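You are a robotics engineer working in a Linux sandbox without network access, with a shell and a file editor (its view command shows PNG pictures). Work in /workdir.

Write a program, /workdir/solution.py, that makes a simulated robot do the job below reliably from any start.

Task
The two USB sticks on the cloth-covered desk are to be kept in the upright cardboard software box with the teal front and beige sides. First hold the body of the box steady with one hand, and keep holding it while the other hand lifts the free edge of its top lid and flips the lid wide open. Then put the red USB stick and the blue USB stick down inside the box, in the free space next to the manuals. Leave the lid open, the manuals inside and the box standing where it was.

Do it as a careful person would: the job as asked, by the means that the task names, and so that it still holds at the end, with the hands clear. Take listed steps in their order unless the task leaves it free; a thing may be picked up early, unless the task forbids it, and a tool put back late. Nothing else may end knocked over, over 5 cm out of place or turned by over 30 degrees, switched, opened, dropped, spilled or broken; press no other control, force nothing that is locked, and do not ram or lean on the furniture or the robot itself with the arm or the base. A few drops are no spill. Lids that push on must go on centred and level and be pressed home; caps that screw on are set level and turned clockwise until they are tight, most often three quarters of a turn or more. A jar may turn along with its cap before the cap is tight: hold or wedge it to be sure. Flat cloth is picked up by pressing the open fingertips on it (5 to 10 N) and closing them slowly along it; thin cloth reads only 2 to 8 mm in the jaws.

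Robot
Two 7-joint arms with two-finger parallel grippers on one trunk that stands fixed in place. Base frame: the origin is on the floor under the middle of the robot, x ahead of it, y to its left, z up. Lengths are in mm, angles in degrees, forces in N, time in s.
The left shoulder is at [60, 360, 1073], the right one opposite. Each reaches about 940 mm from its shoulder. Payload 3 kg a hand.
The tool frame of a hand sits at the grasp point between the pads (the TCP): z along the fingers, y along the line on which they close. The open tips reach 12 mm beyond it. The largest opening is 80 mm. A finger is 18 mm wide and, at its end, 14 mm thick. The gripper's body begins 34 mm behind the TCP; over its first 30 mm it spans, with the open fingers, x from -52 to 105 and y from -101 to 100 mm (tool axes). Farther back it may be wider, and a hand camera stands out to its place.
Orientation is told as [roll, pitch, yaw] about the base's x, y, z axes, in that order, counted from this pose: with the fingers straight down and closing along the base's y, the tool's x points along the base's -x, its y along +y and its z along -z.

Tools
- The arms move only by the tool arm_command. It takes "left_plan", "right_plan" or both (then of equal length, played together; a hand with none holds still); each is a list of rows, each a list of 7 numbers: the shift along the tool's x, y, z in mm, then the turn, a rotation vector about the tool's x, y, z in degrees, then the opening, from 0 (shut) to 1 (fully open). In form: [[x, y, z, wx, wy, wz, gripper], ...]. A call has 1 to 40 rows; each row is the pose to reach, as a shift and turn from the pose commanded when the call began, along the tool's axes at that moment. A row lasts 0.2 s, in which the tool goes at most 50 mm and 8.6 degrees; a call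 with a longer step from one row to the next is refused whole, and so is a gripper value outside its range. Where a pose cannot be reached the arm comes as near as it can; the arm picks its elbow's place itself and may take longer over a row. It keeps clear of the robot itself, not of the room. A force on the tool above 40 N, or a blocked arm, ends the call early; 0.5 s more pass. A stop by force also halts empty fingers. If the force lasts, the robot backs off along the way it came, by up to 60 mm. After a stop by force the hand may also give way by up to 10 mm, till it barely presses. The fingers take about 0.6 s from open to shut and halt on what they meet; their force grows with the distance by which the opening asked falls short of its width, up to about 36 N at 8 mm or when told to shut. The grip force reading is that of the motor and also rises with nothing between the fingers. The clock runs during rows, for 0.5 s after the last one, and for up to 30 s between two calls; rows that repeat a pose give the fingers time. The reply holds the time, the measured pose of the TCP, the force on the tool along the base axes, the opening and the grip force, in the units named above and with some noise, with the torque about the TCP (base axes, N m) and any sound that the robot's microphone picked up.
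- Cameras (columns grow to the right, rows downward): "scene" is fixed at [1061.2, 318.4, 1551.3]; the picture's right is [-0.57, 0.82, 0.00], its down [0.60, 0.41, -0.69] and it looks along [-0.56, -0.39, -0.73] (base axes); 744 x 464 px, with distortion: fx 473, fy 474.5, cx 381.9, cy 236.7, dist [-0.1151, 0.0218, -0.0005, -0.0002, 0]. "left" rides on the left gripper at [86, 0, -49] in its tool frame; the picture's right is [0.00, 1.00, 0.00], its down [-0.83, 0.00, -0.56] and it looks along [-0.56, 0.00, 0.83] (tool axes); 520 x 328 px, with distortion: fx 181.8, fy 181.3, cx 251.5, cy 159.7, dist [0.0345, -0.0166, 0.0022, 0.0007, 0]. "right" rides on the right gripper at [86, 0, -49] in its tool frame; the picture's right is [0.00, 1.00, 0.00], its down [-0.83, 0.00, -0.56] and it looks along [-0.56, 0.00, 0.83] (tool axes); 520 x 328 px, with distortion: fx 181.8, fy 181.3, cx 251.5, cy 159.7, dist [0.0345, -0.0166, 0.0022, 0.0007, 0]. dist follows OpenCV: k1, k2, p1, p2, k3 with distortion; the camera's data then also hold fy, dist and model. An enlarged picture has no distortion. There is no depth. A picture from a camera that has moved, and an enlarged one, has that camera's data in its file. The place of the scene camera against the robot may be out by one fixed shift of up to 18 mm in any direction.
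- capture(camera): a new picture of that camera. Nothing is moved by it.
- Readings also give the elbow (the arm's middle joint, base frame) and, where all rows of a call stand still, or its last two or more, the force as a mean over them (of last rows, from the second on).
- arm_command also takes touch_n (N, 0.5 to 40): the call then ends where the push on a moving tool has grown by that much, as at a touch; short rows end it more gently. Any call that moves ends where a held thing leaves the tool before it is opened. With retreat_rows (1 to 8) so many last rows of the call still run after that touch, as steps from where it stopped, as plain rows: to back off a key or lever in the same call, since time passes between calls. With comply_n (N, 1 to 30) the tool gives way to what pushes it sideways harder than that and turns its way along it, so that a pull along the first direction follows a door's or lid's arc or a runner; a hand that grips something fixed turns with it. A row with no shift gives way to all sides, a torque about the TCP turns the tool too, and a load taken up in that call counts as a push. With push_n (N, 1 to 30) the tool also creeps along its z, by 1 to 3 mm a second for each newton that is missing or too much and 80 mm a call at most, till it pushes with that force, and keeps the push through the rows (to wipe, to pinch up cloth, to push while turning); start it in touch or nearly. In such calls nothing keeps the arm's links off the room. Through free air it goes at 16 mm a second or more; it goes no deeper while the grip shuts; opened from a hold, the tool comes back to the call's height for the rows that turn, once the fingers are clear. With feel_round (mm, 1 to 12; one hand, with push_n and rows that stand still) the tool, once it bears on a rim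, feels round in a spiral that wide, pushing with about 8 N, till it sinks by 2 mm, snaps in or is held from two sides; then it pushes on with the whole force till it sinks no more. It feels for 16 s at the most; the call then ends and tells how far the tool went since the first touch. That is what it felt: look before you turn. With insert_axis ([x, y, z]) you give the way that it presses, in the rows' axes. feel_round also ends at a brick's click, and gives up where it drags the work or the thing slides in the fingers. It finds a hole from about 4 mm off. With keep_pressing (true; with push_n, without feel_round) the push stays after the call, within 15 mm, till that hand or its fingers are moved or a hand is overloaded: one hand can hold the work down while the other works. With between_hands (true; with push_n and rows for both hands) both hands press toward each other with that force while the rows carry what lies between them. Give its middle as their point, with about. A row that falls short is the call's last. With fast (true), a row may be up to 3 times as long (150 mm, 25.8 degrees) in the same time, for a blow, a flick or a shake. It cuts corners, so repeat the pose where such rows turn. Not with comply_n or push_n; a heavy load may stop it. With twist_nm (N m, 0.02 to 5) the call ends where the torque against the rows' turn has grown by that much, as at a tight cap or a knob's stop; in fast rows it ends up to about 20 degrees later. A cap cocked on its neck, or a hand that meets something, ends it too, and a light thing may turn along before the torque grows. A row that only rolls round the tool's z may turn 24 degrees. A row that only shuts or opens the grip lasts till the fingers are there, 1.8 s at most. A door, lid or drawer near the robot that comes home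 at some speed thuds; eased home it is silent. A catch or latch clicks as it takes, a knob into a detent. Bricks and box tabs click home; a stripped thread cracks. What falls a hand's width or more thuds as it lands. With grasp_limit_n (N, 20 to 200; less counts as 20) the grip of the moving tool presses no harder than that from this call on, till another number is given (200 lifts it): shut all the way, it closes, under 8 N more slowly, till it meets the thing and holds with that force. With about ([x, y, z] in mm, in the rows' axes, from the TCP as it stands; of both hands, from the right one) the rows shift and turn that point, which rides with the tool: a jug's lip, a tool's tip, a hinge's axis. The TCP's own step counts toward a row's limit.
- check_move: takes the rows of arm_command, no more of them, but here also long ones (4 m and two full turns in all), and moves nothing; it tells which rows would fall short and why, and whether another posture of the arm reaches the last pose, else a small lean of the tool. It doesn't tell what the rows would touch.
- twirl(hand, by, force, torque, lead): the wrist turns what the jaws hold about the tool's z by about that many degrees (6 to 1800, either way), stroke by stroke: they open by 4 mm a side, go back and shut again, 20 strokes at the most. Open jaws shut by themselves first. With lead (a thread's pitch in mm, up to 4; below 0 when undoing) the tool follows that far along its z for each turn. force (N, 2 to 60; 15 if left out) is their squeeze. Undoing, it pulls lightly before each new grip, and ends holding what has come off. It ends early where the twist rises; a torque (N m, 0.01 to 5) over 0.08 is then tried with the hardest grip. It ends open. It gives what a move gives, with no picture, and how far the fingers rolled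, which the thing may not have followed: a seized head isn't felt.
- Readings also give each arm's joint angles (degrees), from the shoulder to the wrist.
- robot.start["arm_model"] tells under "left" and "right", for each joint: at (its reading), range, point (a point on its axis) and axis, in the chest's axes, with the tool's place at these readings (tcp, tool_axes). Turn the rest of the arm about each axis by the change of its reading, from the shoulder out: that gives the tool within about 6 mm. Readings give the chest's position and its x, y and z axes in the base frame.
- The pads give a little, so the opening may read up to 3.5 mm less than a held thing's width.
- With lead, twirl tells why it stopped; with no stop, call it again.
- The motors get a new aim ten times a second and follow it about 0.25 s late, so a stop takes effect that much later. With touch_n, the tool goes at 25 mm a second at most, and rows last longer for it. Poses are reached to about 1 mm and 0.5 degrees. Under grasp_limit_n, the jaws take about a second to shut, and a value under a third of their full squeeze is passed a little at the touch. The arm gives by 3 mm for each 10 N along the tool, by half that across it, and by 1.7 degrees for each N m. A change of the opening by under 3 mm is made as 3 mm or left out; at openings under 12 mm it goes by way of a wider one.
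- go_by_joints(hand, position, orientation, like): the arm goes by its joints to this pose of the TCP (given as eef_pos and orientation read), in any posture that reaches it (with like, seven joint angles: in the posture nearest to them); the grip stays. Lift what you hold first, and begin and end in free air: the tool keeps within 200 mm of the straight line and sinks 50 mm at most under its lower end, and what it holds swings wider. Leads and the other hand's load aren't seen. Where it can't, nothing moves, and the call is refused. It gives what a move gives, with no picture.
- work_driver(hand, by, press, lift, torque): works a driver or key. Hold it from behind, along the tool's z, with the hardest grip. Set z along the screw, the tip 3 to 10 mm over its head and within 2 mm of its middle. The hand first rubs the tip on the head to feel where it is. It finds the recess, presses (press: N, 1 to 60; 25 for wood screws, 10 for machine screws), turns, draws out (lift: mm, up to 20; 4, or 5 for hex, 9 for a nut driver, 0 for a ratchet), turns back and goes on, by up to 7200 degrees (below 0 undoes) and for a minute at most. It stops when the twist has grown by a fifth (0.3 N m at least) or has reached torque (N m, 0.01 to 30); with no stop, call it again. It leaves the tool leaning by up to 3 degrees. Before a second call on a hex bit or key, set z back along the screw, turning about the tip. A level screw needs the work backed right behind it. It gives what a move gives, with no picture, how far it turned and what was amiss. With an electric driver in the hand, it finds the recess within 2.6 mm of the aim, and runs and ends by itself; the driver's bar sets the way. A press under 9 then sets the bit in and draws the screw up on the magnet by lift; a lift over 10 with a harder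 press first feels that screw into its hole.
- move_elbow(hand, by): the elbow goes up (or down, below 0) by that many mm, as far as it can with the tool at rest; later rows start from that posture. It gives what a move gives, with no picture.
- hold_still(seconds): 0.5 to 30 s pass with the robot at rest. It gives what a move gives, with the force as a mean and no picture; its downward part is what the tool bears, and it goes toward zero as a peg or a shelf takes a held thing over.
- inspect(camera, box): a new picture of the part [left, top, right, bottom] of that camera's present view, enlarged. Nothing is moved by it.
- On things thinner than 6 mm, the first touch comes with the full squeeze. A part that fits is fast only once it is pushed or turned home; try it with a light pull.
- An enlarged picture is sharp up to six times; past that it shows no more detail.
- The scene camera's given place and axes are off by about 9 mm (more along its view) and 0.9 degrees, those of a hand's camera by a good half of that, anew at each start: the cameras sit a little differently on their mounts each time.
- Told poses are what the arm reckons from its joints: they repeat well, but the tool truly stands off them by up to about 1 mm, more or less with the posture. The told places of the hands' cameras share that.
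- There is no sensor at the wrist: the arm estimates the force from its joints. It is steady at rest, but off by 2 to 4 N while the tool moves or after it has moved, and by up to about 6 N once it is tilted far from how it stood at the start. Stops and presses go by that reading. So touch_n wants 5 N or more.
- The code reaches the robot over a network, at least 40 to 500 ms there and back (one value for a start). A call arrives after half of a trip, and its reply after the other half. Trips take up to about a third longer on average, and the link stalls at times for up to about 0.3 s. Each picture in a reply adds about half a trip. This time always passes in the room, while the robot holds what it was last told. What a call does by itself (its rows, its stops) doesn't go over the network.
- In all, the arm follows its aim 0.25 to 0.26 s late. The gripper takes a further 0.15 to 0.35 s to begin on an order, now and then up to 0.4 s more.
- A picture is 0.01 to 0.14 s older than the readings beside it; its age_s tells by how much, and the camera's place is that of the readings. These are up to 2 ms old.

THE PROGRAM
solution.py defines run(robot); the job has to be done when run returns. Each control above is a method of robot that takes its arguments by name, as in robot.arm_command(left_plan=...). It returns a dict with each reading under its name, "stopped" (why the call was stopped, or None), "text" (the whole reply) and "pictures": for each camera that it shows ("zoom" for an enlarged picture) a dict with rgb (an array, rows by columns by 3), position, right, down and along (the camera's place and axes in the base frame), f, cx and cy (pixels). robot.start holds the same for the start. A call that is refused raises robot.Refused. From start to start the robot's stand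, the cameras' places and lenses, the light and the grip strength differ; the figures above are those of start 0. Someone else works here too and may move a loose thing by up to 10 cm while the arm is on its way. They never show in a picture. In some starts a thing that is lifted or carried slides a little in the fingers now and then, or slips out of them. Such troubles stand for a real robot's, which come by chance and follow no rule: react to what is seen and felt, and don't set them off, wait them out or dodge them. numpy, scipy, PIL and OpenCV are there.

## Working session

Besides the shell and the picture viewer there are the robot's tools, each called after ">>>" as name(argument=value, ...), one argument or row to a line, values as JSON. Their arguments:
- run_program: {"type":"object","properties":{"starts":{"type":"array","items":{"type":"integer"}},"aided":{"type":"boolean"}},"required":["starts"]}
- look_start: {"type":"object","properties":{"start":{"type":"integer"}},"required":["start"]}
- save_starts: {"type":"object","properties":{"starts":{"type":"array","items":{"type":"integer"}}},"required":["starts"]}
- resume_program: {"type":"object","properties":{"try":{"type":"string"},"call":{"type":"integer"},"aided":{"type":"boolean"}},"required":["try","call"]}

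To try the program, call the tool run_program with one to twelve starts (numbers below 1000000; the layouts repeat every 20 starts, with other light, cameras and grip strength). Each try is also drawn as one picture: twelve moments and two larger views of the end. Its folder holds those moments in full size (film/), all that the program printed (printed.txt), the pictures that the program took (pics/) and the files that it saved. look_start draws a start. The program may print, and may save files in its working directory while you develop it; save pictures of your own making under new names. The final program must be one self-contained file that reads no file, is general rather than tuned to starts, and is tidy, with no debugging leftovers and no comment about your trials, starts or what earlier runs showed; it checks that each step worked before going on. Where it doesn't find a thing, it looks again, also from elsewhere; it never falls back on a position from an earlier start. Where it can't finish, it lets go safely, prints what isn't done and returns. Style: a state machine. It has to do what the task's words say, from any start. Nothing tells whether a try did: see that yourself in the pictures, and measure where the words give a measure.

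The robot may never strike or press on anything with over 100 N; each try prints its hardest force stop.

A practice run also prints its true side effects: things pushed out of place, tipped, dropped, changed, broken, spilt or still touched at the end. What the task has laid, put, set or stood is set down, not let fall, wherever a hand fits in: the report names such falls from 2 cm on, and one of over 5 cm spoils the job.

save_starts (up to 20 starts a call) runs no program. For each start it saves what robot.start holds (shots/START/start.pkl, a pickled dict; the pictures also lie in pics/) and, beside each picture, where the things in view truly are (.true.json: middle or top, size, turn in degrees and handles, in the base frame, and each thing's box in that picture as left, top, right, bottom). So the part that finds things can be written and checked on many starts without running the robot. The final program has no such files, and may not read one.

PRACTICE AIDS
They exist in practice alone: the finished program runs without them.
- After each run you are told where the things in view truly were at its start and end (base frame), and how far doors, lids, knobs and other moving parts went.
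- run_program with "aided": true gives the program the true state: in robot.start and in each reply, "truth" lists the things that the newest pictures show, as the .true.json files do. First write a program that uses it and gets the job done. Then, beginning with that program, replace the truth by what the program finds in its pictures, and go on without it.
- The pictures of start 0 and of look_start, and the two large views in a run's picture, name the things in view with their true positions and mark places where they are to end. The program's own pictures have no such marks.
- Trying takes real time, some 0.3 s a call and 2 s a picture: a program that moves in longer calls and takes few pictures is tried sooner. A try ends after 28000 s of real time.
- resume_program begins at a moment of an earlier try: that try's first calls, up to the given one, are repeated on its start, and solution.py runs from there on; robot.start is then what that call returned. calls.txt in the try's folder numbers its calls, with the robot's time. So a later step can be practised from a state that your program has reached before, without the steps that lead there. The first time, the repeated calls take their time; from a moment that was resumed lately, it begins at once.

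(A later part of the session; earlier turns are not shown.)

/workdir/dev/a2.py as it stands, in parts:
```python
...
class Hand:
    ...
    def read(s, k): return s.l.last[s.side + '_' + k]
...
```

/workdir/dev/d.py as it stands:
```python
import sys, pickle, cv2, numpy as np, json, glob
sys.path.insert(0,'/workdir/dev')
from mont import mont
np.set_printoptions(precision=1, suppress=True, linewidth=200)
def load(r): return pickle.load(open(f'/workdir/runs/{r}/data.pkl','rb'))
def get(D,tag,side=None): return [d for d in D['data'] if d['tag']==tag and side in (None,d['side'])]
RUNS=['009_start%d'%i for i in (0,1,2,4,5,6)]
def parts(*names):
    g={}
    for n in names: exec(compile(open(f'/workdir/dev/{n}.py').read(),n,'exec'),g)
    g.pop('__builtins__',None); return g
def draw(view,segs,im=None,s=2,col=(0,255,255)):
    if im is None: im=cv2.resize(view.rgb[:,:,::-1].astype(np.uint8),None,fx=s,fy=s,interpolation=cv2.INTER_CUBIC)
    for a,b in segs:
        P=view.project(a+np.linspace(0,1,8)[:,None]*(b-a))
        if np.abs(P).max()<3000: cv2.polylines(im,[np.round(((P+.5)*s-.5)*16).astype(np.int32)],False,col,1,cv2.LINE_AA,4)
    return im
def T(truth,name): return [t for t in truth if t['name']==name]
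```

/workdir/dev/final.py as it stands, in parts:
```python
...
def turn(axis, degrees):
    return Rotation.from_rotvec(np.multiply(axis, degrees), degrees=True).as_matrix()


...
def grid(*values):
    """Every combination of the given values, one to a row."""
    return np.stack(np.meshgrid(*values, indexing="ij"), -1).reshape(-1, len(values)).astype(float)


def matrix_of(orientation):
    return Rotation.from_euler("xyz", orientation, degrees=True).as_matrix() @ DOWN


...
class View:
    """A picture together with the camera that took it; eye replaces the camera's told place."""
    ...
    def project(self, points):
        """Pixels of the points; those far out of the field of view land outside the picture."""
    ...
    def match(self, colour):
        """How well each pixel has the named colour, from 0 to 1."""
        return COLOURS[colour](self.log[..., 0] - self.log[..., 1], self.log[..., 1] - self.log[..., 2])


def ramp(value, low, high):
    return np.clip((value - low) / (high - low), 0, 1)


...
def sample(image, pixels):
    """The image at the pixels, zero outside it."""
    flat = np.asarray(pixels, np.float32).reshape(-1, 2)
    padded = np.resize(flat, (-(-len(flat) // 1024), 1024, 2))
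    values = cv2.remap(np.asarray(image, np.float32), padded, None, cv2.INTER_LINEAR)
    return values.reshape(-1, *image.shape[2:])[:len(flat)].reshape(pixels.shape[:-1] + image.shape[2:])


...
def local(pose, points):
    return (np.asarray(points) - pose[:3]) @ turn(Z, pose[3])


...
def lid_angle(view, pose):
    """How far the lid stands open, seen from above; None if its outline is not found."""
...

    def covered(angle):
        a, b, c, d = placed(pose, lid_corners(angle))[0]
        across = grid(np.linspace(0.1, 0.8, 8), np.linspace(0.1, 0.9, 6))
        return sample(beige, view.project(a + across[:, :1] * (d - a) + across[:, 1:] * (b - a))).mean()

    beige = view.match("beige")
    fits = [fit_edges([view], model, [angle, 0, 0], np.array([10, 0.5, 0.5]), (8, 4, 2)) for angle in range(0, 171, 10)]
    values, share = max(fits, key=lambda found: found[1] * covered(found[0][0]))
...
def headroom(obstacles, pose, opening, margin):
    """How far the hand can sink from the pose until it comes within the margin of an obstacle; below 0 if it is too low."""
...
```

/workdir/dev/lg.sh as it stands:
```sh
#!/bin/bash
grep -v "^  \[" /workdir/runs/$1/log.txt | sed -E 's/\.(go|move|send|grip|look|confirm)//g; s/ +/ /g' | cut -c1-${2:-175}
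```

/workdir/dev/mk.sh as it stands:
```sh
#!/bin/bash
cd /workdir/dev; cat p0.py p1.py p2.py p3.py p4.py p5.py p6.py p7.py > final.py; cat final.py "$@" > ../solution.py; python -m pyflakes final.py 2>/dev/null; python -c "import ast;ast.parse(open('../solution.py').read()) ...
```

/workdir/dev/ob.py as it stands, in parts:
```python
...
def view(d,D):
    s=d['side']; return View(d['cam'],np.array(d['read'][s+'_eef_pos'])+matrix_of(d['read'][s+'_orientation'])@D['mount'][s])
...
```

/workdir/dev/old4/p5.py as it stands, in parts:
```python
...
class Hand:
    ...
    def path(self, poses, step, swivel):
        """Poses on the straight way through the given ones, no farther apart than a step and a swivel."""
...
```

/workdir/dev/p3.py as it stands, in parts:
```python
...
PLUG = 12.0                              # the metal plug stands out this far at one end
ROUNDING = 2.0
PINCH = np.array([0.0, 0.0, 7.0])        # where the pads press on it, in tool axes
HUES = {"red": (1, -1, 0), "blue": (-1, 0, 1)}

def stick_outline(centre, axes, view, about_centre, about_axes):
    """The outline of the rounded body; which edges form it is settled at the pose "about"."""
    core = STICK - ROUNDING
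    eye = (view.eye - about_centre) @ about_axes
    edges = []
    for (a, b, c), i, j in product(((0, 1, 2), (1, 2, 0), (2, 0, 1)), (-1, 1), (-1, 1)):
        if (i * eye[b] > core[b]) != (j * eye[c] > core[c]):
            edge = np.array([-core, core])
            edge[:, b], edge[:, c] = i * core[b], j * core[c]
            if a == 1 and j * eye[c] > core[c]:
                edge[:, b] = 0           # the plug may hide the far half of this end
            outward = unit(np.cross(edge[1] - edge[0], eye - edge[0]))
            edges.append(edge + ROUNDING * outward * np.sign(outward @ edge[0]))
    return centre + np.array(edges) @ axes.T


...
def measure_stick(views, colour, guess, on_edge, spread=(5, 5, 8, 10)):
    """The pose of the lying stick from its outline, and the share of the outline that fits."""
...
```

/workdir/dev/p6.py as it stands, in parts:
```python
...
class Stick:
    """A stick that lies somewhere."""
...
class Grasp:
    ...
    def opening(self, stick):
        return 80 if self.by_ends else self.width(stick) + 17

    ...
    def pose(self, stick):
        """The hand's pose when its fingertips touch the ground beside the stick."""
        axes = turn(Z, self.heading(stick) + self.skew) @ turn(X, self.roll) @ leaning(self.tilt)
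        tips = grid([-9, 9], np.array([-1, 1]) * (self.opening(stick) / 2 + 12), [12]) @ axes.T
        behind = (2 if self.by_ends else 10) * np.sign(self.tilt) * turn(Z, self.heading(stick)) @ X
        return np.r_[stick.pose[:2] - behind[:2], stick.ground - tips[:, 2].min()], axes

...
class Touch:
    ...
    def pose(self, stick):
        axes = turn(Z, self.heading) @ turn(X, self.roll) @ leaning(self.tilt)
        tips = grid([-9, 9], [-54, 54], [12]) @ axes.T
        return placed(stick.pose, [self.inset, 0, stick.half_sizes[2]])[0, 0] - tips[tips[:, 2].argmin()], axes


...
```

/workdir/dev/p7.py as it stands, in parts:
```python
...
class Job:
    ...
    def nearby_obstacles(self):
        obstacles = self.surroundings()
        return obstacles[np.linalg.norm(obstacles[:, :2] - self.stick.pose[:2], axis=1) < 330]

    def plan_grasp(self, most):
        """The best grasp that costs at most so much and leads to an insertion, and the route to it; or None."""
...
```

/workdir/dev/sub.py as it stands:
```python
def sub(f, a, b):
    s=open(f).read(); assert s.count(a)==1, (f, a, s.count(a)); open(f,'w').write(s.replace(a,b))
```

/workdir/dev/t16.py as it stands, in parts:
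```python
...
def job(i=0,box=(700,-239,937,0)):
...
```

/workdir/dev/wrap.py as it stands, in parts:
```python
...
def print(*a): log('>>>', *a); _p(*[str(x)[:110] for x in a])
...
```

```bash
cd /workdir; dev/lg.sh 018_start9 150 | sed -n 14,36p; echo ======; dev/lg.sh 018_start11 150 | sed -n 12,32p; echo =====; dev/lg.sh 018_start2 150 | grep -E "drag|TRUE usb|>>>|PLAN" | head -48
```

```text
t=23.2 hold_box.locate_box.view_from_above ar r [ 694.5 -256.1 1107.6] [ 0 0 -180] F [2 0 0] o 80.0 e [ 216 -284 1350] 
 measure_box [ 698.7 -238.1 937. 0. ] 0.0s
t=25.7 hold_box ar l [ 649.2 -238.8 862.5] [-95 90 85] F [2 3 2] o 80.0 e [ 207 72 1116] 
t=26.4 hold_box.locate_box.view_from_above ar r [ 693.9 -255.8 1106.9] [ 0 0 -180] F [0 0 0] o 80.0 e [ 216 -285 1350] 
 measure_box [ 699. -237.4 936.7 0.1] 0.0s
t=30.0 hold_box ar l [ 649.3 -238.6 862.6] [-117 90 63] F [2 3 2] o 56.9 e [ 207 72 1116] 
t=30.7 open_lid.locate_box.view_from_above ar r [ 693.7 -256. 1106.8] [ 0 0 180] F [ 1 -1 0] o 80.0 e [ 215 -284 1350] 
 measure_box [ 699.1 -238.4 936.5 0.5] 0.0s
 lid_angle -0.0009068042787070895 0.3s
t=32.6 open_lid ar r [ 693.8 -242.2 967.1] [ -5 0 -179] F [1 1 0] o 80.0 e [ 245 -265 1325] 
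t=34.6 open_lid ar r [ 694.1 -242.7 936.9] [ -5 0 -180] F [1 0 1] o 80.0 e [ 254 -261 1316] 
t=37.8 open_lid ar r [ 694.2 -252. 937.2] [ -5 0 -180] F [1 3 0] o 80.0 e [ 254 -264 1317] STOP stopped in row 13 (right hand): the force on the tool 
t=42.4 open_lid ar r [ 694.4 -264.4 972.1] [ -5 0 -179] F [0 3 1] o 80.0 e [ 244 -276 1329] 
t=46.3 open_lid ar r [ 694.5 -354.5 960.1] [ -5 0 -180] F [1 1 1] o 80.0 e [ 254 -298 1328] 
t=47.3 open_lid.view_from_above ar r [ 694.5 -354.3 996.2] [ -5 0 -180] F [ 0 0 -1] o 80.0 e [ 243 -304 1338] 
t=48.7 open_lid.view_from_above ar r [ 694.6 -256.8 1106.8] [ 0 0 -180] F [ 0 -1 0] o 80.0 e [ 217 -289 1350] 
 lid_angle -3.296090967679735 0.4s
t=50.5 open_lid ar r [ 694.4 -243. 966.5] [ -5 0 -180] F [0 1 0] o 80.0 e [ 246 -270 1326] 
t=51.9 open_lid ar r [ 694.2 -243. 958.7] [ -5 0 -180] F [0 0 3] o 80.0 e [ 248 -269 1324] STOP stopped in row 4 (right hand): the force on the tool c
>>> open_lid: stopped in row 4 (right hand): the force on the tool changed by as much as was asked; the commanded pose now lies on the row's line, as 
t=52.8 open_lid.locate_box.view_from_above ar r [ 694.2 -242.8 995.9] [ -5 0 -180] F [1 0 0] o 80.0 e [ 237 -277 1335] 
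t=54.1 open_lid.locate_box.view_from_above ar r [ 694.2 -256.9 1107.1] [ 0 0 -180] F [0 1 0] o 80.0 e [ 216 -290 1351] 
 measure_box [ 697.4 -239.8 933.1 0.3] 0.2s
======
 measure_box [ 649.9 -236.7 937.9 0.2] 0.0s
t=27.2 hold_box ar l [ 555. -237. 862.9] [115 90 -64] F [ 0 2 -5] o 79.9 e [ 158 64 1169] 
t=28.5 hold_box.locate_box.view_from_above ar r [ 645.2 -254.1 1108.1] [ 0 0 -180] F [-1 0 4] o 79.9 e [ 173 -317 1376] 
 measure_box [ 649.7 -236.7 938.1 0.2] 0.0s
t=32.0 hold_box ar l [ 600.2 -236.2 863.7] [-39 90 142] F [ 1 2 -6] o 79.9 e [ 183 67 1150] 
t=33.3 hold_box.locate_box.view_from_above ar r [ 644.7 -254. 1108. ] [ 0 0 -180] F [-2 0 4] o 79.9 e [ 172 -318 1377] 
 measure_box [ 649.7 -235.9 937.2 0.3] 0.0s
t=38.0 hold_box ar l [ 599.9 -236.5 863.8] [-42 90 138] F [ 2 3 -5] o 57.0 e [ 183 67 1150] 
t=39.1 open_lid.locate_box.view_from_above ar r [ 644.6 -255. 1107.1] [ 0 0 -180] F [-2 -1 3] o 79.9 e [ 173 -317 1376] 
 measure_box [ 649.7 -235.7 937.7 -0.6] 0.0s
 lid_angle -0.7501016768725264 0.4s
t=42.0 open_lid ar r [ 644.2 -239.1 968. ] [ -5 0 180] F [0 0 2] o 79.9 e [ 209 -284 1354] 
t=44.2 open_lid ar r [ 644.6 -239.7 938.6] [ -5 0 180] F [0 1 2] o 79.9 e [ 220 -277 1345] 
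t=48.0 open_lid ar r [ 644.4 -251.7 938.3] [ -5 0 179] F [1 3 2] o 79.9 e [ 220 -281 1347] 
>>> open_lid: the lid's edge is not felt
t=49.8 open_lid.locate_box.view_from_above ar r [ 644.3 -252.9 998.1] [ -5 0 179] F [ 0 -1 3] o 79.9 e [ 198 -300 1363] 
t=51.4 open_lid.locate_box.view_from_above ar r [ 644.8 -254.5 1108. ] [ 0 0 179] F [0 0 1] o 79.9 e [ 172 -317 1377] 
 measure_box [ 650.9 -236.6 940. -0.7] 0.0s
 lid_angle 20.460570540602028 0.3s
t=54.3 open_lid ar r [ 645.6 -243.6 989.6] [ -5 0 179] F [0 0 3] o 79.9 e [ 202 -290 1359] 
t=56.5 open_lid ar r [ 645.8 -244.3 961.4] [ -5 0 179] F [-2 0 2] o 79.9 e [ 212 -283 1352] 
=====
 TRUE usb stick [815.0, 0.0, 755.0] -90.0 90
 TRUE usb stick [575.0, 180.0, 755.0] -90.0 90
 PLAN Stick(pose=array([808.1, 2.2, 759.8, 0.5]), on_edge=False) Grasp(side='left', quarter=0, tilt=28, skew=8, roll=0) [ 11.4 47.3 25.7 69.5 -46.2 50
 TRUE usb stick [817.0, -94.0, 755.0] -76.0 90
>>> pick: the red stick is no longer where it was
>>> find_stick: the red stick did not stay where it was
 PLAN Stick(pose=array([810.6, -93.7, 755.5, 14.7]), on_edge=False) left Touch(heading=np.float64(8.848308121419151), tilt=30, roll=10, inset=0) [-1.7
t=183.2 drag.travel ar l [804.8 -43.1 996.8] [ -11 30 -176] F [ 0 -2 1] o 35.4 e [ 337 212 1163] 
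t=190.2 drag.come_down ar l [805. -42.2 853.3] [ -12 29 -177] F [ 0 -1 3] o 79.6 e [ 349 210 1101] 
t=193.4 drag.come_down ar l [804.6 -45.3 797.1] [ -12 29 -177] F [1 0 3] o 79.6 e [ 342 196 1049] 
t=197.6 drag.come_down ar l [805. -45.6 784.1] [ -11 30 -177] F [ 2 -3 4] o 79.6 e [ 340 195 1037] STOP stopped in row 18 (left hand): the force on th
t=202.8 drag ar l [803.1 20. 781.4] [ -11 30 -177] F [ 1 -1 3] o 79.6 e [ 364 249 1114] 
t=204.1 drag ar l [803. 20.3 811.5] [ -11 30 -177] F [ 0 -2 2] o 79.6 e [ 362 253 1136] 
 TRUE usb stick [817.0, -85.0, 755.0] -76.0 90
 PLAN Stick(pose=array([810.4, -84.3, 756.5, 14.5]), on_edge=False) left Touch(heading=np.float64(9.370735758229177), tilt=30, roll=10, inset=0) [-1.7
t=235.5 drag.travel ar l [804.5 -33. 996.3] [ -11 29 -176] F [-1 -1 3] o 79.6 e [ 337 219 1173] 
t=241.7 drag.come_down ar l [804.3 -35.2 855.4] [ -12 30 -176] F [0 0 3] o 79.6 e [ 349 213 1115] 
t=245.6 drag.come_down ar l [803.9 -35.3 796.1] [ -11 30 -176] F [ 2 -2 2] o 79.6 e [ 348 206 1071] 
t=249.4 drag.come_down ar l [804.9 -35.7 783.8] [ -11 30 -176] F [0 0 4] o 79.6 e [ 346 203 1057] STOP stopped in row 16 (left hand): the force on the
t=254.6 drag ar l [803.5 29.6 782.2] [ -12 29 -176] F [ 1 -1 1] o 79.6 e [ 363 247 1122] 
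t=255.9 drag ar l [803. 30.1 811.6] [ -12 29 -176] F [ 2 -1 2] o 79.6 e [ 360 251 1143] 
 TRUE usb stick [817.0, -76.0, 755.0] -76.0 90
 PLAN Stick(pose=array([810.3, -75.2, 756.7, 14.3]), on_edge=False) left Touch(heading=np.float64(9.88462292210625), tilt=30, roll=10, inset=0) [-1.8 
t=287.0 drag.travel ar l [803.3 -23.8 995.8] [ -12 30 -176] F [ 2 -1 2] o 79.6 e [ 334 224 1186] 
t=293.2 drag.come_down ar l [804.1 -26.1 855.9] [ -12 30 -176] F [1 0 4] o 79.6 e [ 348 216 1126] 
t=296.3 drag.come_down ar l [803.9 -26.6 796.5] [ -11 30 -176] F [ 0 -1 3] o 79.6 e [ 350 209 1083] 
t=300.3 drag.come_down ar l [804. -27.1 783.9] [ -11 30 -176] F [-2 -1 5] o 79.6 e [ 349 208 1073] STOP stopped in row 17 (left hand): the force on th
t=305.5 drag ar l [801.4 37.9 781.8] [ -11 30 -176] F [ 0 -2 4] o 79.6 e [ 361 247 1132] 
t=306.9 drag ar l [801.4 38.4 811.6] [ -11 30 -176] F [ 0 -1 2] o 79.6 e [ 357 251 1152] 
 TRUE usb stick [816.0, -66.0, 755.0] -76.0 90
 PLAN Stick(pose=array([810. , -65.5, 759. , 14. ]), on_edge=False) Grasp(side='left', quarter=0, tilt=28, skew=-8, roll=0) [ 27.1 55.5 11. 51.8 -32.4
 TRUE usb stick [818.0, -68.0, 985.0] -85.0 90
 TRUE usb stick [672.0, -117.0, 983.0] 1.0 1
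 TRUE usb stick [674.0, -256.0, 984.0] 1.0 1
 TRUE usb stick [685.0, -256.0, 813.0] -144.0 90
>>> CHECK True 35.50767 []
 PLAN Stick(pose=array([567.7, 181.8, 755.8, 0.6]), on_edge=False) Grasp(side='left', quarter=0, tilt=28, skew=0, roll=0) [-141.3 4.6 159. 144.2 -37.7
 TRUE usb stick [574.0, 181.0, 986.0] -90.0 90
 TRUE usb stick [622.0, -117.0, 983.0] 1.0 0
 TRUE usb stick [625.0, -257.0, 984.0] 1.0 0
 TRUE usb stick [625.0, -259.0, 831.0] 1.0 0
>>> CHECK True 9.432199 []
>>> Done: the lid is open and both sticks are in the box.
```

```bash
cd /workdir/dev; cat > t32.py <<'E'
from t16 import *
box=np.array([(700,-239,937,0),(650,-289,937,0)][int(sys.argv[1])],float)
j=job(0,box); home=j.box+(159,239,-182,0); j.first_seen['red']=home[:3]
t0=time.time()
for dx in range(80,-81,-20):
    row=''
    for dy in range(40,-101,-20):
        j.stick=Stick(home+(dx,dy,0,0),False)
        if np.hypot(dx,dy)>105 or (np.abs(local(j.stick.pose,j.obstacles))[:,:2]<[33,12]).all(1).any(): row+='%-18s'%'.'; continue
        t=time.time()
        p=j.plan_grasp(np.inf)
        s=('%s%d t%d s%d r%d'%(p[0].side[0],p[0].quarter,p[0].tilt,p[0].skew,p[0].roll)) if p else 'X'
        if p:
            ob=j.nearby_obstacles(); s+=' m%d'%max(m for m in (10,6,3) if headroom(ob,p[0].pose(j.stick),p[0].opening(j.stick),m)>0)
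        row+='%-18s'%(s+('*' if time.time()-t>5 else ''))
    print('%4d'%dx,row,flush=True)
print(time.time()-t0)
E
(timeout 550 python t32.py 0 > /tmp/a0.txt 2>&1 & timeout 550 python t32.py 1 > /tmp/a1.txt 2>&1; wait); cat /tmp/a0.txt /tmp/a1.txt; cd ..; dev/lg.sh 018_start7 150 | grep -E "drag|TRUE usb|>>>|PLAN|measure_stick" | sed -n 12,34p
```

```text
  80 X                 X                 X                 X                 X                 X                 .                 .                 
  60 X                 X                 X                 X                 X                 X                 X                 .                 
  40 X                 X                 X                 X                 X                 r0 t35 s0 r10 m6  r0 t35 s0 r0 m6   .                 
  20 l0 t35 s0 r0 m10  l0 t35 s-8 r0 m10 l0 t40 s-16 r-10 m10r0 t35 s8 r0 m10  r0 t35 s0 r0 m10  r0 t28 s0 r0 m10  r0 t28 s0 r0 m6   r0 t35 s-16 r-10 m3
   0 l0 t28 s0 r0 m10  l0 t28 s0 r0 m10  l0 t28 s-16 r0 m10r0 t28 s8 r0 m10  r0 t28 s8 r0 m6   r0 t28 s0 r-10 m10r0 t28 s0 r-10 m6 X                 
 -20 l0 t28 s0 r0 m10  l0 t28 s0 r0 m10  l0 t28 s16 r0 m10 l0 t28 s16 r-10 m10l0 t28 s16 r-10 m6r0 t20 s16 r-10 m6X                 X                 
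 -40 l0 t28 s0 r0 m10  l0 t28 s0 r0 m10  l0 t35 s-16 r0 m6 l0 t12 s0 r-10 m10l0 t20 s-8 r-10 m6l0 t20 s-8 r-10 m3X                 .                 
 -60 l0 t20 s0 r0 m10  l0 t28 s8 r0 m10  l0 t35 s-16 r0 m6 l0 t12 s0 r-10 m10l0 t20 s-8 r-10 m6l0 t20 s-16 r-10 m3X                 .                 
 -80 l0 t12 s8 r0 m10  l0 t12 s0 r0 m10  l0 t28 s-8 r0 m3  l0 t12 s0 r-10 m10l0 t20 s-8 r-10 m6l0 t20 s-16 r-10 m3.                 .                 
29.040284633636475
  80 X                 r0 t35 s0 r10 m10 r0 t35 s0 r0 m10  r0 t35 s0 r0 m10  r0 t28 s0 r0 m10  r0 t28 s0 r0 m10  .                 .                 
  60 l0 t35 s-16 r0 m10r0 t35 s0 r0 m10  r0 t28 s0 r0 m10  r0 t28 s0 r0 m10  r0 t28 s0 r0 m10  r0 t28 s0 r0 m10  r0 t28 s0 r0 m10  .                 
  40 l0 t28 s0 r0 m10  l0 t35 s0 r0 m10  r0 t28 s0 r0 m10  r0 t28 s0 r0 m10  r0 t28 s0 r0 m10  r0 t28 s0 r0 m10  r0 t28 s8 r0 m10  .                 
  20 l0 t28 s0 r0 m10  l0 t28 s0 r0 m10  l0 t28 s0 r0 m10  l0 t28 s0 r-10 m10r0 t28 s0 r0 m10  r0 t28 s0 r0 m10  r0 t28 s0 r0 m6   r0 t12 s0 r0 m3   
   0 l0 t28 s0 r0 m10  l0 t28 s0 r0 m10  l0 t28 s8 r0 m10  l0 t28 s8 r0 m10  l0 t28 s0 r-10 m10r0 t12 s8 r0 m10  r0 t12 s0 r0 m6   r0 t20 s-16 r-10 m3
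 -20 l0 t28 s0 r0 m10  l0 t28 s0 r0 m10  l0 t28 s16 r0 m10 l0 t28 s16 r0 m6  l0 t20 s16 r-10 m10r0 t12 s16 r0 m6  r0 t12 s-8 r-10 m3X                 
 -40 l0 t28 s0 r0 m10  l0 t28 s0 r0 m10  l0 t35 s-16 r0 m6 l0 t12 s0 r-10 m10l0 t20 s-8 r-10 m6l0 t20 s-8 r-10 m3X                 .                 
 -60 l0 t20 s0 r0 m10  l0 t28 s8 r0 m10  l0 t35 s-16 r0 m6 l0 t12 s0 r-10 m10l0 t20 s-8 r-10 m6l0 t20 s-16 r-10 m3X                 .                 
 -80 l0 t12 s8 r0 m10  l0 t12 s0 r0 m10  l0 t28 s-8 r0 m3  l0 t12 s0 r-10 m10l0 t20 s-8 r-10 m6l0 t20 s-16 r-10 m3.                 .                 
39.682252168655396
 measure_stick (([806.8, -50.6, 774. , -0.4]), f32(0.50147885)) 0.1s
 PLAN Stick(pose=array([806.8, -50.2, 754.8, -0.4]), on_edge=False) Grasp(side='left', quarter=0, tilt=28, skew=16, roll=0) [ 35.4 53.6 -5.2 54.2 -20.
 TRUE usb stick [816.0, -58.0, 755.0] -89.0 90
 measure_stick (([808.1, -56. , 752.1, -0.5]), f32(1.0)) 0.1s
 TRUE usb stick [830.0, -133.0, 755.0] -82.0 90
 measure_stick (([808.1, -56. , 752.1, -0.5]), f32(0.0)) 0.0s
>>> pick: the red stick is no longer where it was
 measure_stick (([ 822.1, -134.1, 755.6, -171.9]), f32(1.0)) 0.0s
 measure_stick (([ 821.1, -129.6, 764.7, -171.8]), f32(0.55)) 0.1s
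 measure_stick (([ 570.5, 129.8, 759. , -180.5]), f32(0.6818182)) 0.0s
 measure_stick (([ 589. , 108.4, 787.9, -180.5]), f32(0.5496723)) 0.1s
 measure_stick (([ 821.8, -134.5, 755.2, -172.2]), f32(1.0)) 0.0s
 measure_stick (([ 819.9, -150.4, 870.1, -172. ]), f32(0.62880445)) 0.1s
 measure_stick (([ 570.4, 128.8, 759. , -180.6]), f32(0.8888889)) 0.1s
 measure_stick (([ 567.5, 128.1, 759.5, -180.7]), f32(0.6967057)) 0.1s
 measure_stick (([ 821.9, -134.4, 755.2, 7.8]), f32(1.0)) 0.1s
 measure_stick (([ 822.4, -137.9, 755.3, 7.8]), f32(0.55)) 0.1s
 PLAN Stick(pose=array([ 821.9, -134.4, 755.2, 7.8]), on_edge=False) right Touch(heading=np.float64(16.495953777967685), tilt=30, roll=10, inset=0) [-
t=113.3 drag.travel.park go l [ 520. 560.3 1200.5] [ 0 0 180] F [-1 0 1] o 35.1 e [ 46 485 1374] 
t=117.8 drag.travel ar r [ 811.1 -88.8 1095.3] [ -11 29 -170] F [ 0 -1 1] o 79.9 e [ 264 -230 1293] 
t=128.8 drag.come_down ar r [811.6 -83.8 854.5] [ -11 30 -169] F [ 0 -1 0] o 79.9 e [ 328 -232 1208] 
 measure_stick (([ 824.8, -134.1, 755.2, 7.9]), f32(0.96153843)) 0.1s
t=132.0 drag.come_down ar r [811.7 -84.8 795.8] [ -12 30 -169] F [-2 1 3] o 79.9 e [ 356 -263 1172] 
```

```bash
cd /workdir/dev; cat mont.py; cat > t33.py <<'E'
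from d import *
exec(open('final.py').read())
ims=[]
D=load('018_start9')
L=[d for d in D['data'] if d['tag'].startswith('open_lid') and 'cam' in d]
D2=load('018_start8'); L2=[d for d in D2['data'] if d['tag'].startswith('open_lid') and 'cam' in d]
for d in (L[0],L[1],L2[1]): ims.append(np.ascontiguousarray(d['cam']['rgb'][:,:,::-1]))
D=load('018_start7')
F=[d for d in D['data'] if d['tag'].startswith('find_stick') and 'cam' in d]
print([(i,d['tag'][10:],d['cam']['rgb'].shape[0]) for i,d in enumerate(F)][14:30])
G=[d for d in F if d['tag']=='find_stick.look' or d['tag']=='find_stick']
print(len(G))
for d in G[4:6]+G[6:7]: ims.append(np.ascontiguousarray(d['cam']['rgb'][:,:,::-1]))
h,w=328,520
ims=[cv2.resize(i,(w,h)) for i in ims]
cv2.imwrite('m.png',np.vstack([np.hstack(ims[:3]),np.hstack(ims[3:6])]))
E
python t33.py
```

```text
import sys, cv2, numpy as np
def mont(files, out, cols=2, w=744):
    ims = []
    for f in files:
        im = cv2.imread(f) if isinstance(f, str) else f
        im = cv2.resize(im, (w, int(round(im.shape[0] * w / im.shape[1]))), interpolation=cv2.INTER_CUBIC if w > im.shape[1] else cv2.INTER_AREA)
        if isinstance(f, str): cv2.putText(im, '/'.join(f.split('/')[-3::2]), (5, 16), 0, 0.5, (0, 255, 255), 1)
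        ims.append(im)
    h = max(i.shape[0] for i in ims)
    ims = [np.pad(i, ((0, h - i.shape[0]), (0, 0), (0, 0))) for i in ims]
    while len(ims) % cols: ims.append(ims[0] * 0)
    cv2.imwrite(out, np.vstack([np.hstack(ims[i:i + cols]) for i in range(0, len(ims), cols)]))
if __name__ == '__main__':
    mont(sys.argv[3:], 'dev/m.png', int(sys.argv[1]), int(sys.argv[2]))
[(14, '.scan', 328), (15, '.recognise', 327), (16, '.recognise', 327), (17, '.scan', 328), (18, '.scan', 328), (19, '.scan', 328), (20, '.recognise', 327), (21, '.recognise', 327), (22, '', 327), (23, '', 327), (24, '.scan', 328), (25, '.scan', 328), (26, '.scan', 328), (27, '.recognise', 327), (28, '.recognise', 327), (29, '.scan', 328)]
18
```

View /workdir/dev/m.png

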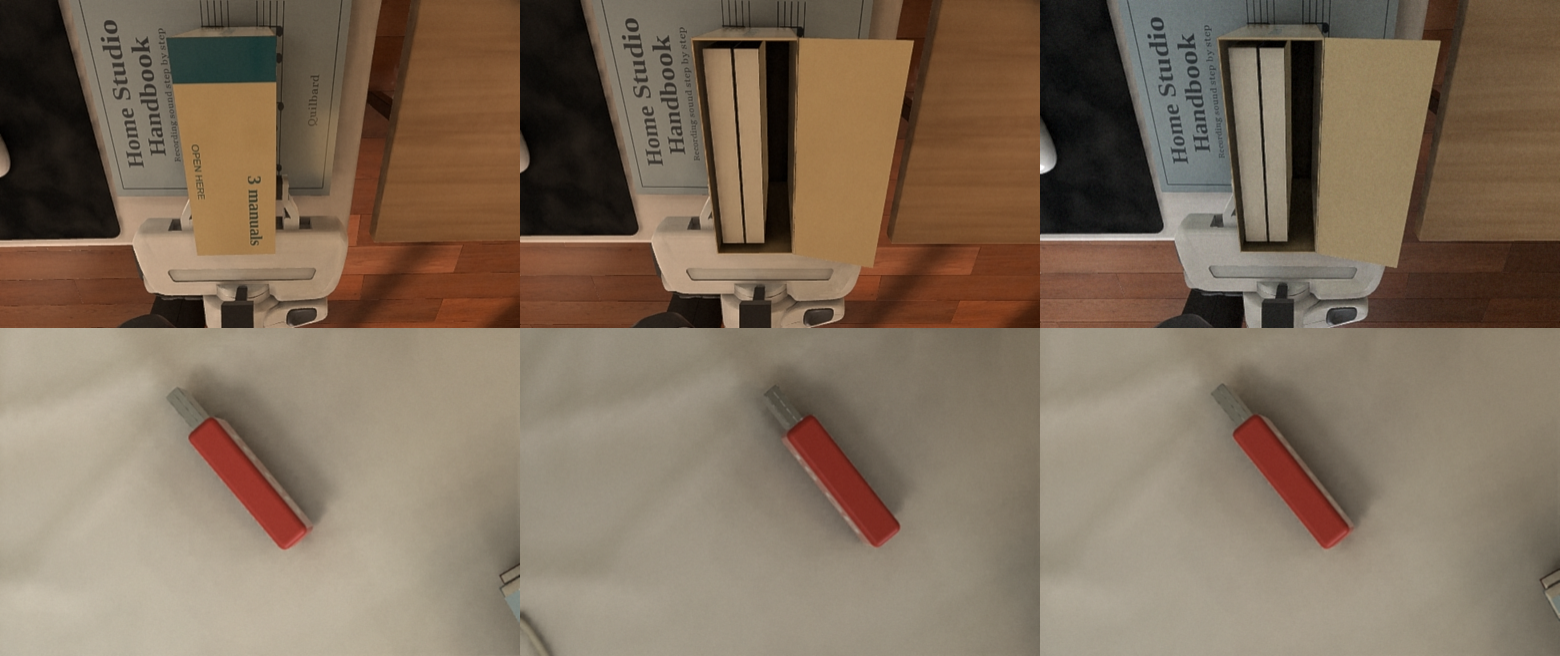

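```bash
cd /workdir/dev; python - <<'E'
from sub import sub
sub('p3.py','''    edges = []
    for (a, b, c), i, j in product(((0, 1, 2), (1, 2, 0), (2, 0, 1)), (-1, 1), (-1, 1)):
        if (i * eye[b] > core[b]) != (j * eye[c] > core[c]):
            edge = np.array([-core, core])
            edge[:, b], edge[:, c] = i * core[b], j * core[c]
            if a == 1 and j * eye[c] > core[c]:
''','''    least = GRAZING * np.linalg.norm(eye)
    edges = []
    for (a, b, c), i, j in product(((0, 1, 2), (1, 2, 0), (2, 0, 1)), (-1, 1), (-1, 1)):
        if (i * eye[b] > least) != (j * eye[c] > least):
            edge = np.array([-core, core])
            edge[:, b], edge[:, c] = i * core[b], j * core[c]
            if a == 1 and j * eye[c] > least:
''')
sub('p3.py','''ROUNDING = 2.0
''','''ROUNDING = 2.0
GRAZING = 0.27                           # a face seen at a flatter slope mirrors the desk and shows no colour
''')
sub('p2.py','''        across = grid(np.linspace(0.1, 0.8, 8), np.linspace(0.1, 0.9, 6))
        return sample(beige, view.project(a + across[:, :1] * (d - a) + across[:, 1:] * (b - a))).mean()

    beige = view.match("beige")
''','''        across = grid(np.linspace(0.1, 0.8, 8), np.linspace(0.1, 0.9, 9))
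        pixels = view.project(a + across[:, :1] * (d - a) + across[:, 1:] * (b - a))
        dark, usual = np.percentile(sample(brightness, pixels), [15, 60])
        return sample(beige, pixels).mean() * ramp(dark / (usual + 1), 0.2, 0.75)

    beige, brightness = view.match("beige"), cv2.GaussianBlur(view.rgb.mean(-1), (0, 0), 2)
''')
sub('p2.py','''    def covered(angle):
''','''    def covered(angle):
        """How much the lid's place at that angle looks like plain card."""
''')
E
./mk.sh wrap.py; cat > t34.py <<'E'
from d import *
exec(open('final.py').read())
runs=sorted(os.path.basename(r) for r in glob.glob('../runs/01[48]_*')) if (os:=__import__('os')) else 0
pairs=[]
for r in runs:
    D=load(r); F=[d for d in D['data'] if d['tag']=='find_stick.look' or d['tag']=='find_stick']
    for a,b in zip(F[::2],F[1::2]):
        vs=[]
        for d in (a,b):
            R=d['read']; s=d['side']; vs.append(View(d['cam'],np.array(R[s+'_eef_pos'])+matrix_of(R[s+'_orientation'])@D['mount'][s]))
        tr=T(b['truth'],'usb stick')
        if not tr: continue
        t=min(tr,key=lambda t:np.linalg.norm(vs[1].project(np.array(t['centre']))-vs[1].size/2))
        yaw=t['yaw']+90; c=np.array(t['centre'])-6*turn(Z,yaw)@X
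        pairs.append((r,a['colour'],vs,np.r_[c,yaw],t['centre'][2]>757))
for GRAZING in (0.03,0.2,0.27,0.35):
    E=[];S=[];O=[]
    for r,col,vs,p,edge in pairs:
        f=[measure_stick(vs,col,p+[1,-1,3,2],e) for e in (False,True)]
        E.append(f[int(edge)][0]-p); S.append(f[int(edge)][1]); O.append(f[1-int(edge)][1])
    E=np.array(E); S=np.array(S); O=np.array(O); ed=np.array([p[-1] for p in pairs])
    print(GRAZING,'flat mean',E[~ed].mean(0),'sd',E[~ed].std(0),'max',np.abs(E[~ed]).max(0),'share',np.sort(S[~ed])[:4].round(2).tolist(),'other',O[~ed].max().round(2),'| edge',E[ed].mean(0),S[ed].min().round(2),O[ed].max().round(2))
print(len(pairs))
for r in sorted(os.path.basename(r) for r in glob.glob('../runs/01[1348]_*')):
    try: D=load(r)
    except: continue
    out=[]
    for d in [d for d in D['data'] if d['tag'].startswith('open_lid') and 'cam' in d][:4]:
        R=d['read']; v=View(d['cam'],np.array(R['right_eef_pos'])+matrix_of(R['right_orientation'])@D['mount']['right'])
        a=lid_angle(v,d['box']); out.append(a and round(a))
    print(r[2:],out,end='; ')
E
python t34.py
```

```text
1404 final.py
0.03 flat mean [-0.5  0.9  1.2 -0.1] sd [1.  1.  3.  0.5] max [ 2.3  2.6 10.   1. ] share [0.699999988079071, 0.8299999833106995, 0.8299999833106995, 0.8299999833106995] other 0.6 | edge [ 7.  -1.   4.4 17.2] 0.03 0.56
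0.2 flat mean [-0.6  0.9  0.3 -0. ] sd [1.  1.  3.1 0.4] max [2.2 2.7 9.6 0.9] share [0.8399999737739563, 0.8600000143051147, 0.8600000143051147, 0.8600000143051147] other 0.56 | edge [ 7.9 -2.8  8.8 15.9] 0.09 0.58
0.27 flat mean [-0.6  0.9  0.3 -0. ] sd [1.  1.  3.1 0.4] max [2.2 2.7 9.6 0.9] share [0.8399999737739563, 0.8600000143051147, 0.8600000143051147, 0.8600000143051147] other 0.56 | edge [ 7.8 -1.8  5.4 15.9] 0.09 0.5
0.35 flat mean [-0.6  0.9  0.3 -0. ] sd [1.  1.  3.1 0.4] max [2.2 2.7 9.6 0.9] share [0.8399999737739563, 0.8600000143051147, 0.8600000143051147, 0.8600000143051147] other 0.56 | edge [ 7.8 -1.8  5.4 15.9] 0.09 0.5
44
1_start0 [-1, 163]; 1_start1 [1, 165]; 1_start3 [-1, 165]; 3_start0 [-1, 163]; 3_start1 [0, 164]; 3_start3 [0, 165]; 4_start0 [0, 163]; 4_start1 [0, 165]; 4_start2 [1, 163]; 4_start4 [0, 164]; 8_start10 [-1, 163]; 8_start11 [0, 24, 150]; 8_start2 [0, 162]; 8_start7 [-2, 163]; 8_start8 [0, 162]; 8_start9 [0, 164, 170, 167]; 
```

```bash
cd /workdir/dev; cat > t35.py <<'E'
from d import *
import os
exec(open('final.py').read())
runs=sorted(os.path.basename(r) for r in glob.glob('../runs/01[348]_*'))
def V(d,D):
    R=d['read']; s=d['side']; return View(d['cam'],np.array(R[s+'_eef_pos'])+matrix_of(R[s+'_orientation'])@D['mount'][s])
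def tru(d,v):
    tr=T(d['truth'] or [],'usb stick')
    if not tr: return None
    t=min(tr,key=lambda t:np.linalg.norm(v.project(np.array(t['centre']))-v.size/2))
    yaw=t['yaw']+90; return np.r_[np.array(t['centre'])-6*turn(Z,yaw)@X,yaw]
rows=[]
for r in runs:
    D=load(r); L=[d for d in D['data'] if 'cam' in d]
    for i in range(2,len(L)-1):
        if L[i]['tag'].startswith('pick') and L[i+1]['tag'].startswith('pick') and L[i-1]['tag'].startswith('find_stick'):
            vs=[V(d,D) for d in L[i-2:i+2]]; p=tru(L[i+1],vs[3]); p0=tru(L[i-1],vs[1])
            if p is None or p0 is None or np.abs(p-p0).max()>1.5: continue
            col=L[i]['colour']; g=p+[1,-1,3,2]
            e=[measure_stick([vs[k] for k in ks],col,g,False)[0]-p for ks in ((0,1),(2,),(3,),(2,3),(0,1,2),(0,1,2,3))]
            rows.append(e); print(r[2:],col[0],np.array(e)[:,2],np.array(e)[:,0])
E=np.array(rows); print('mean',E.mean(0)[:,:3].T); print('sd',E.std(0)[:,:3].T)
D=load('018_start7'); F=[d for d in D['data'] if d['tag'] in('find_stick.look','find_stick')]
for GRAZING in (0.03,0.2,0.27):
  print([np.round(measure_stick([V(a,D),V(b,D)],'red',np.array([824,-115,759,74.]),True)[1],2).item() for a,b in list(zip(F[::2],F[1::2]))[2:6]], measure_stick([V(F[4],D),V(F[5],D)],'red',np.array([824,-115,759,74.]),True))
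E
python t35.py
```

```text
3_start3 r [-2.4  1.2  0.6  0.5  3.9  1.1] [0.5 0.4 0.2 0.2 0.6 0.4]
3_start3 b [-0.2  0.6 -0.7 -0.2  0.1  0.4] [ 0.2  0.2 -0.4 -0.1  0.1  0.2]
4_start0 b [-2.2  0.6 -0.2  0.7 -1.8  1.2] [-0.3 -0.3 -1.1 -0.5 -0.6 -0.2]
4_start1 r [ 6.4  1.1 -0.6 -1.7  4.   3.8] [1.2 0.5 0.7 0.1 1.1 1.1]
4_start1 b [ 0.6  0.3 -0.4 -0.2  3.   2.6] [ 0.7 -0.6 -0.6 -0.7  0.7  0.5]
4_start2 r [ 0.4  0.4  0.3 -2.5  0.5  2.2] [-0.7 -1.2 -1.5 -2.3 -0.7 -0.7]
4_start4 r [-2.4 -0.1 -0.6 -0.4 -1.5 -1.3] [-2.2 -1.9 -1.9 -2.  -2.4 -2.3]
4_start4 b [ 0.5  1.2  0.3  1.2 -0.2  0.1] [-1.9 -0.9 -1.6 -1.1 -1.7 -1.7]
4_start4 b [-1.7  5.   3.3  3.8 -1.5 -1.4] [-2.5  1.1  1.7  1.7 -2.  -1.6]
8_start10 r [-0.6  1.7 -0.5  0.8 -1.7 -1.6] [-1.1  0.8  0.5  0.6 -0.6 -0.6]
8_start10 b [-2.6  1.1 -0.3 -0.1 -2.1 -1.1] [-0.5  0.6  0.2  0.3 -0.5 -0.2]
8_start11 r [-1.8 -1.4 -1.4 -1.3 -1.8  1. ] [-0.6  0.4  0.2  0.4  0.3  0.5]
8_start11 r [-0.   0.5 -0.1  0.  -0.5 -0.3] [-0.7  0.1 -0.2 -0.1 -0.3 -0.3]
8_start11 r [ 0.3  0.8 -0.2 -0.   0.1 -0.1] [0.  0.5 0.2 0.2 0.2 0.2]
8_start11 b [ 0.8  0.2 -1.3 -0.5  0.4 -0. ] [-0.5 -0.5  0.  -0.7 -0.5 -0.6]
8_start2 r [ 3.1  2.2  0.   0.4  2.8 -1.4] [-0.1 -0.3 -0.9 -0.7 -0.6 -0.6]
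8_start2 b [ 0.   1.7  0.4  0.2  0.2 -0.1] [-1.6 -0.8 -0.8 -1.  -1.3 -1.1]
8_start7 b [-2.2  1.3 -0.3  0.2 -1.9 -0.5] [-1.6 -0.4 -0.9 -0.7 -1.6 -1.1]
8_start8 r [-0.7 -1.  -1.1 -0.4 -1.6 -0.6] [0.8 0.6 0.2 0.6 0.5 0.7]
8_start8 b [-0.1  1.2 -1.1  0.4  0.6  0.5] [0.9 0.6 0.4 0.4 0.5 0.5]
mean [[-0.5 -0.1 -0.3 -0.3 -0.4 -0.3]
 [ 0.7  0.1 -0.1 -0.   0.6  0.1]
 [-0.2  0.9 -0.2  0.   0.1  0.2]]
sd [[1.  0.8 0.9 0.9 0.9 0.9]
 [1.1 0.9 0.9 0.9 1.  0.7]
 [2.1 1.3 1.  1.2 1.9 1.4]]
[0.10000000149011612, 0.07999999821186066, 0.11999999731779099, 0.11999999731779099] (array([ 822.2, -119.1,  749.6,   55.5]), np.float32(0.098122165))
[0.17000000178813934, 0.17000000178813934, 0.18000000715255737, 0.1599999964237213] (array([ 820.9, -116.8,  761.9,   36.6]), np.float32(0.17398666))
[0.17000000178813934, 0.17000000178813934, 0.18000000715255737, 0.1599999964237213] (array([ 820.9, -116.8,  761.9,   36.6]), np.float32(0.17398666))
```

```bash
cd /workdir/dev; python - <<'E'
from d import *
exec(open('final.py').read())
def V(d,D):
    R=d['read']; s=d['side']; return View(d['cam'],np.array(R[s+'_eef_pos'])+matrix_of(R[s+'_orientation'])@D['mount'][s])
D=load('018_start7'); F=[d for d in D['data'] if d['tag'] in('find_stick.look','find_stick')]
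for GRAZING in (0.03,0.2,0.27,0.35):
  print([[np.round(measure_stick([V(a,D),V(b,D)],'red',np.array([820,-110,759,8.]),e)[1],2).round(2).item() for e in (True,False)] for a,b in list(zip(F[::2],F[1::2]))[2:5]], measure_stick([V(F[4],D),V(F[5],D)],'red',np.array([820,-110,759,8.]),True)[0])
D=load('018_start2'); F=[d for d in D['data'] if d['tag'] in('find_stick.look','find_stick')]
print([np.round(measure_stick([V(F[2],D),V(F[3],D)],'red',np.array([811,-94,755,14.]),e)[1],2) for e in (False,True)])
E
cd ..; dev/lg.sh 018_start2 150 | grep -B12 "did not stay" | cut -c1-130
```

```text
[[0.6499999761581421, 0.46000000834465027], [0.7900000214576721, 0.5400000214576721], [0.7699999809265137, 0.5400000214576721]] [ 817.5 -110.6  754.9    7.8]
[[0.9399999976158142, 0.44999998807907104], [0.9700000286102295, 0.550000011920929], [1.0, 0.550000011920929]] [ 817.7 -110.5  755.8    7.8]
[[0.9399999976158142, 0.44999998807907104], [0.9700000286102295, 0.550000011920929], [1.0, 0.550000011920929]] [ 817.7 -110.5  755.8    7.8]
[[0.9399999976158142, 0.44999998807907104], [0.9700000286102295, 0.550000011920929], [1.0, 0.550000011920929]] [ 817.7 -110.5  755.8    7.8]
[np.float32(0.86), np.float32(0.47)]
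t=166.6 find_stick.scan ar l [790.2 -21.7 996.3] [ 0 25 149] F [ 0 -2 4] o 35.4 e [ 354 320 1209] 
t=168.5 find_stick.scan ar l [721.4 -38.9 995.1] [ 0 25 149] F [-2 -2 3] o 35.4 e [ 330 336 1255] 
t=169.6 find_stick.scan ar l [ 738.5 -105.6 996.1] [ 0 25 149] F [-1 -1 4] o 35.4 e [ 343 277 1213] 
 search_stick [(0.33, [813, -93, 751, -163], False)] 0.1s
 measure_stick (([ 810.6, -92. , 755.1, -165.5]), f32(1.0)) 0.1s
 measure_stick (([ 810.6, -106.1, 878. , -165.4]), f32(0.6170165)) 0.1s
 search_stick [(0.3, [527, 214, 709, -177], False)] 0.0s
 measure_stick (([ 527.7, 213.8, 707.3, -186.1]), f32(0.24867544)) 0.1s
 measure_stick (([ 527.5, 213.9, 707.9, -185.8]), f32(0.21205711)) 0.0s
t=171.6 find_stick ar l [789.4 -23.8 996.1] [ 0 25 149] F [-1 -2 4] o 35.4 e [ 355 320 1207] 
 measure_stick (([810.6, -93.3, 762.7, 14.8]), f32(0.6956522)) 0.1s
 measure_stick (([809.6, -89.9, 763.2, 14.6]), f32(0.51723206)) 0.1s
>>> find_stick: the red stick did not stay where it was
```

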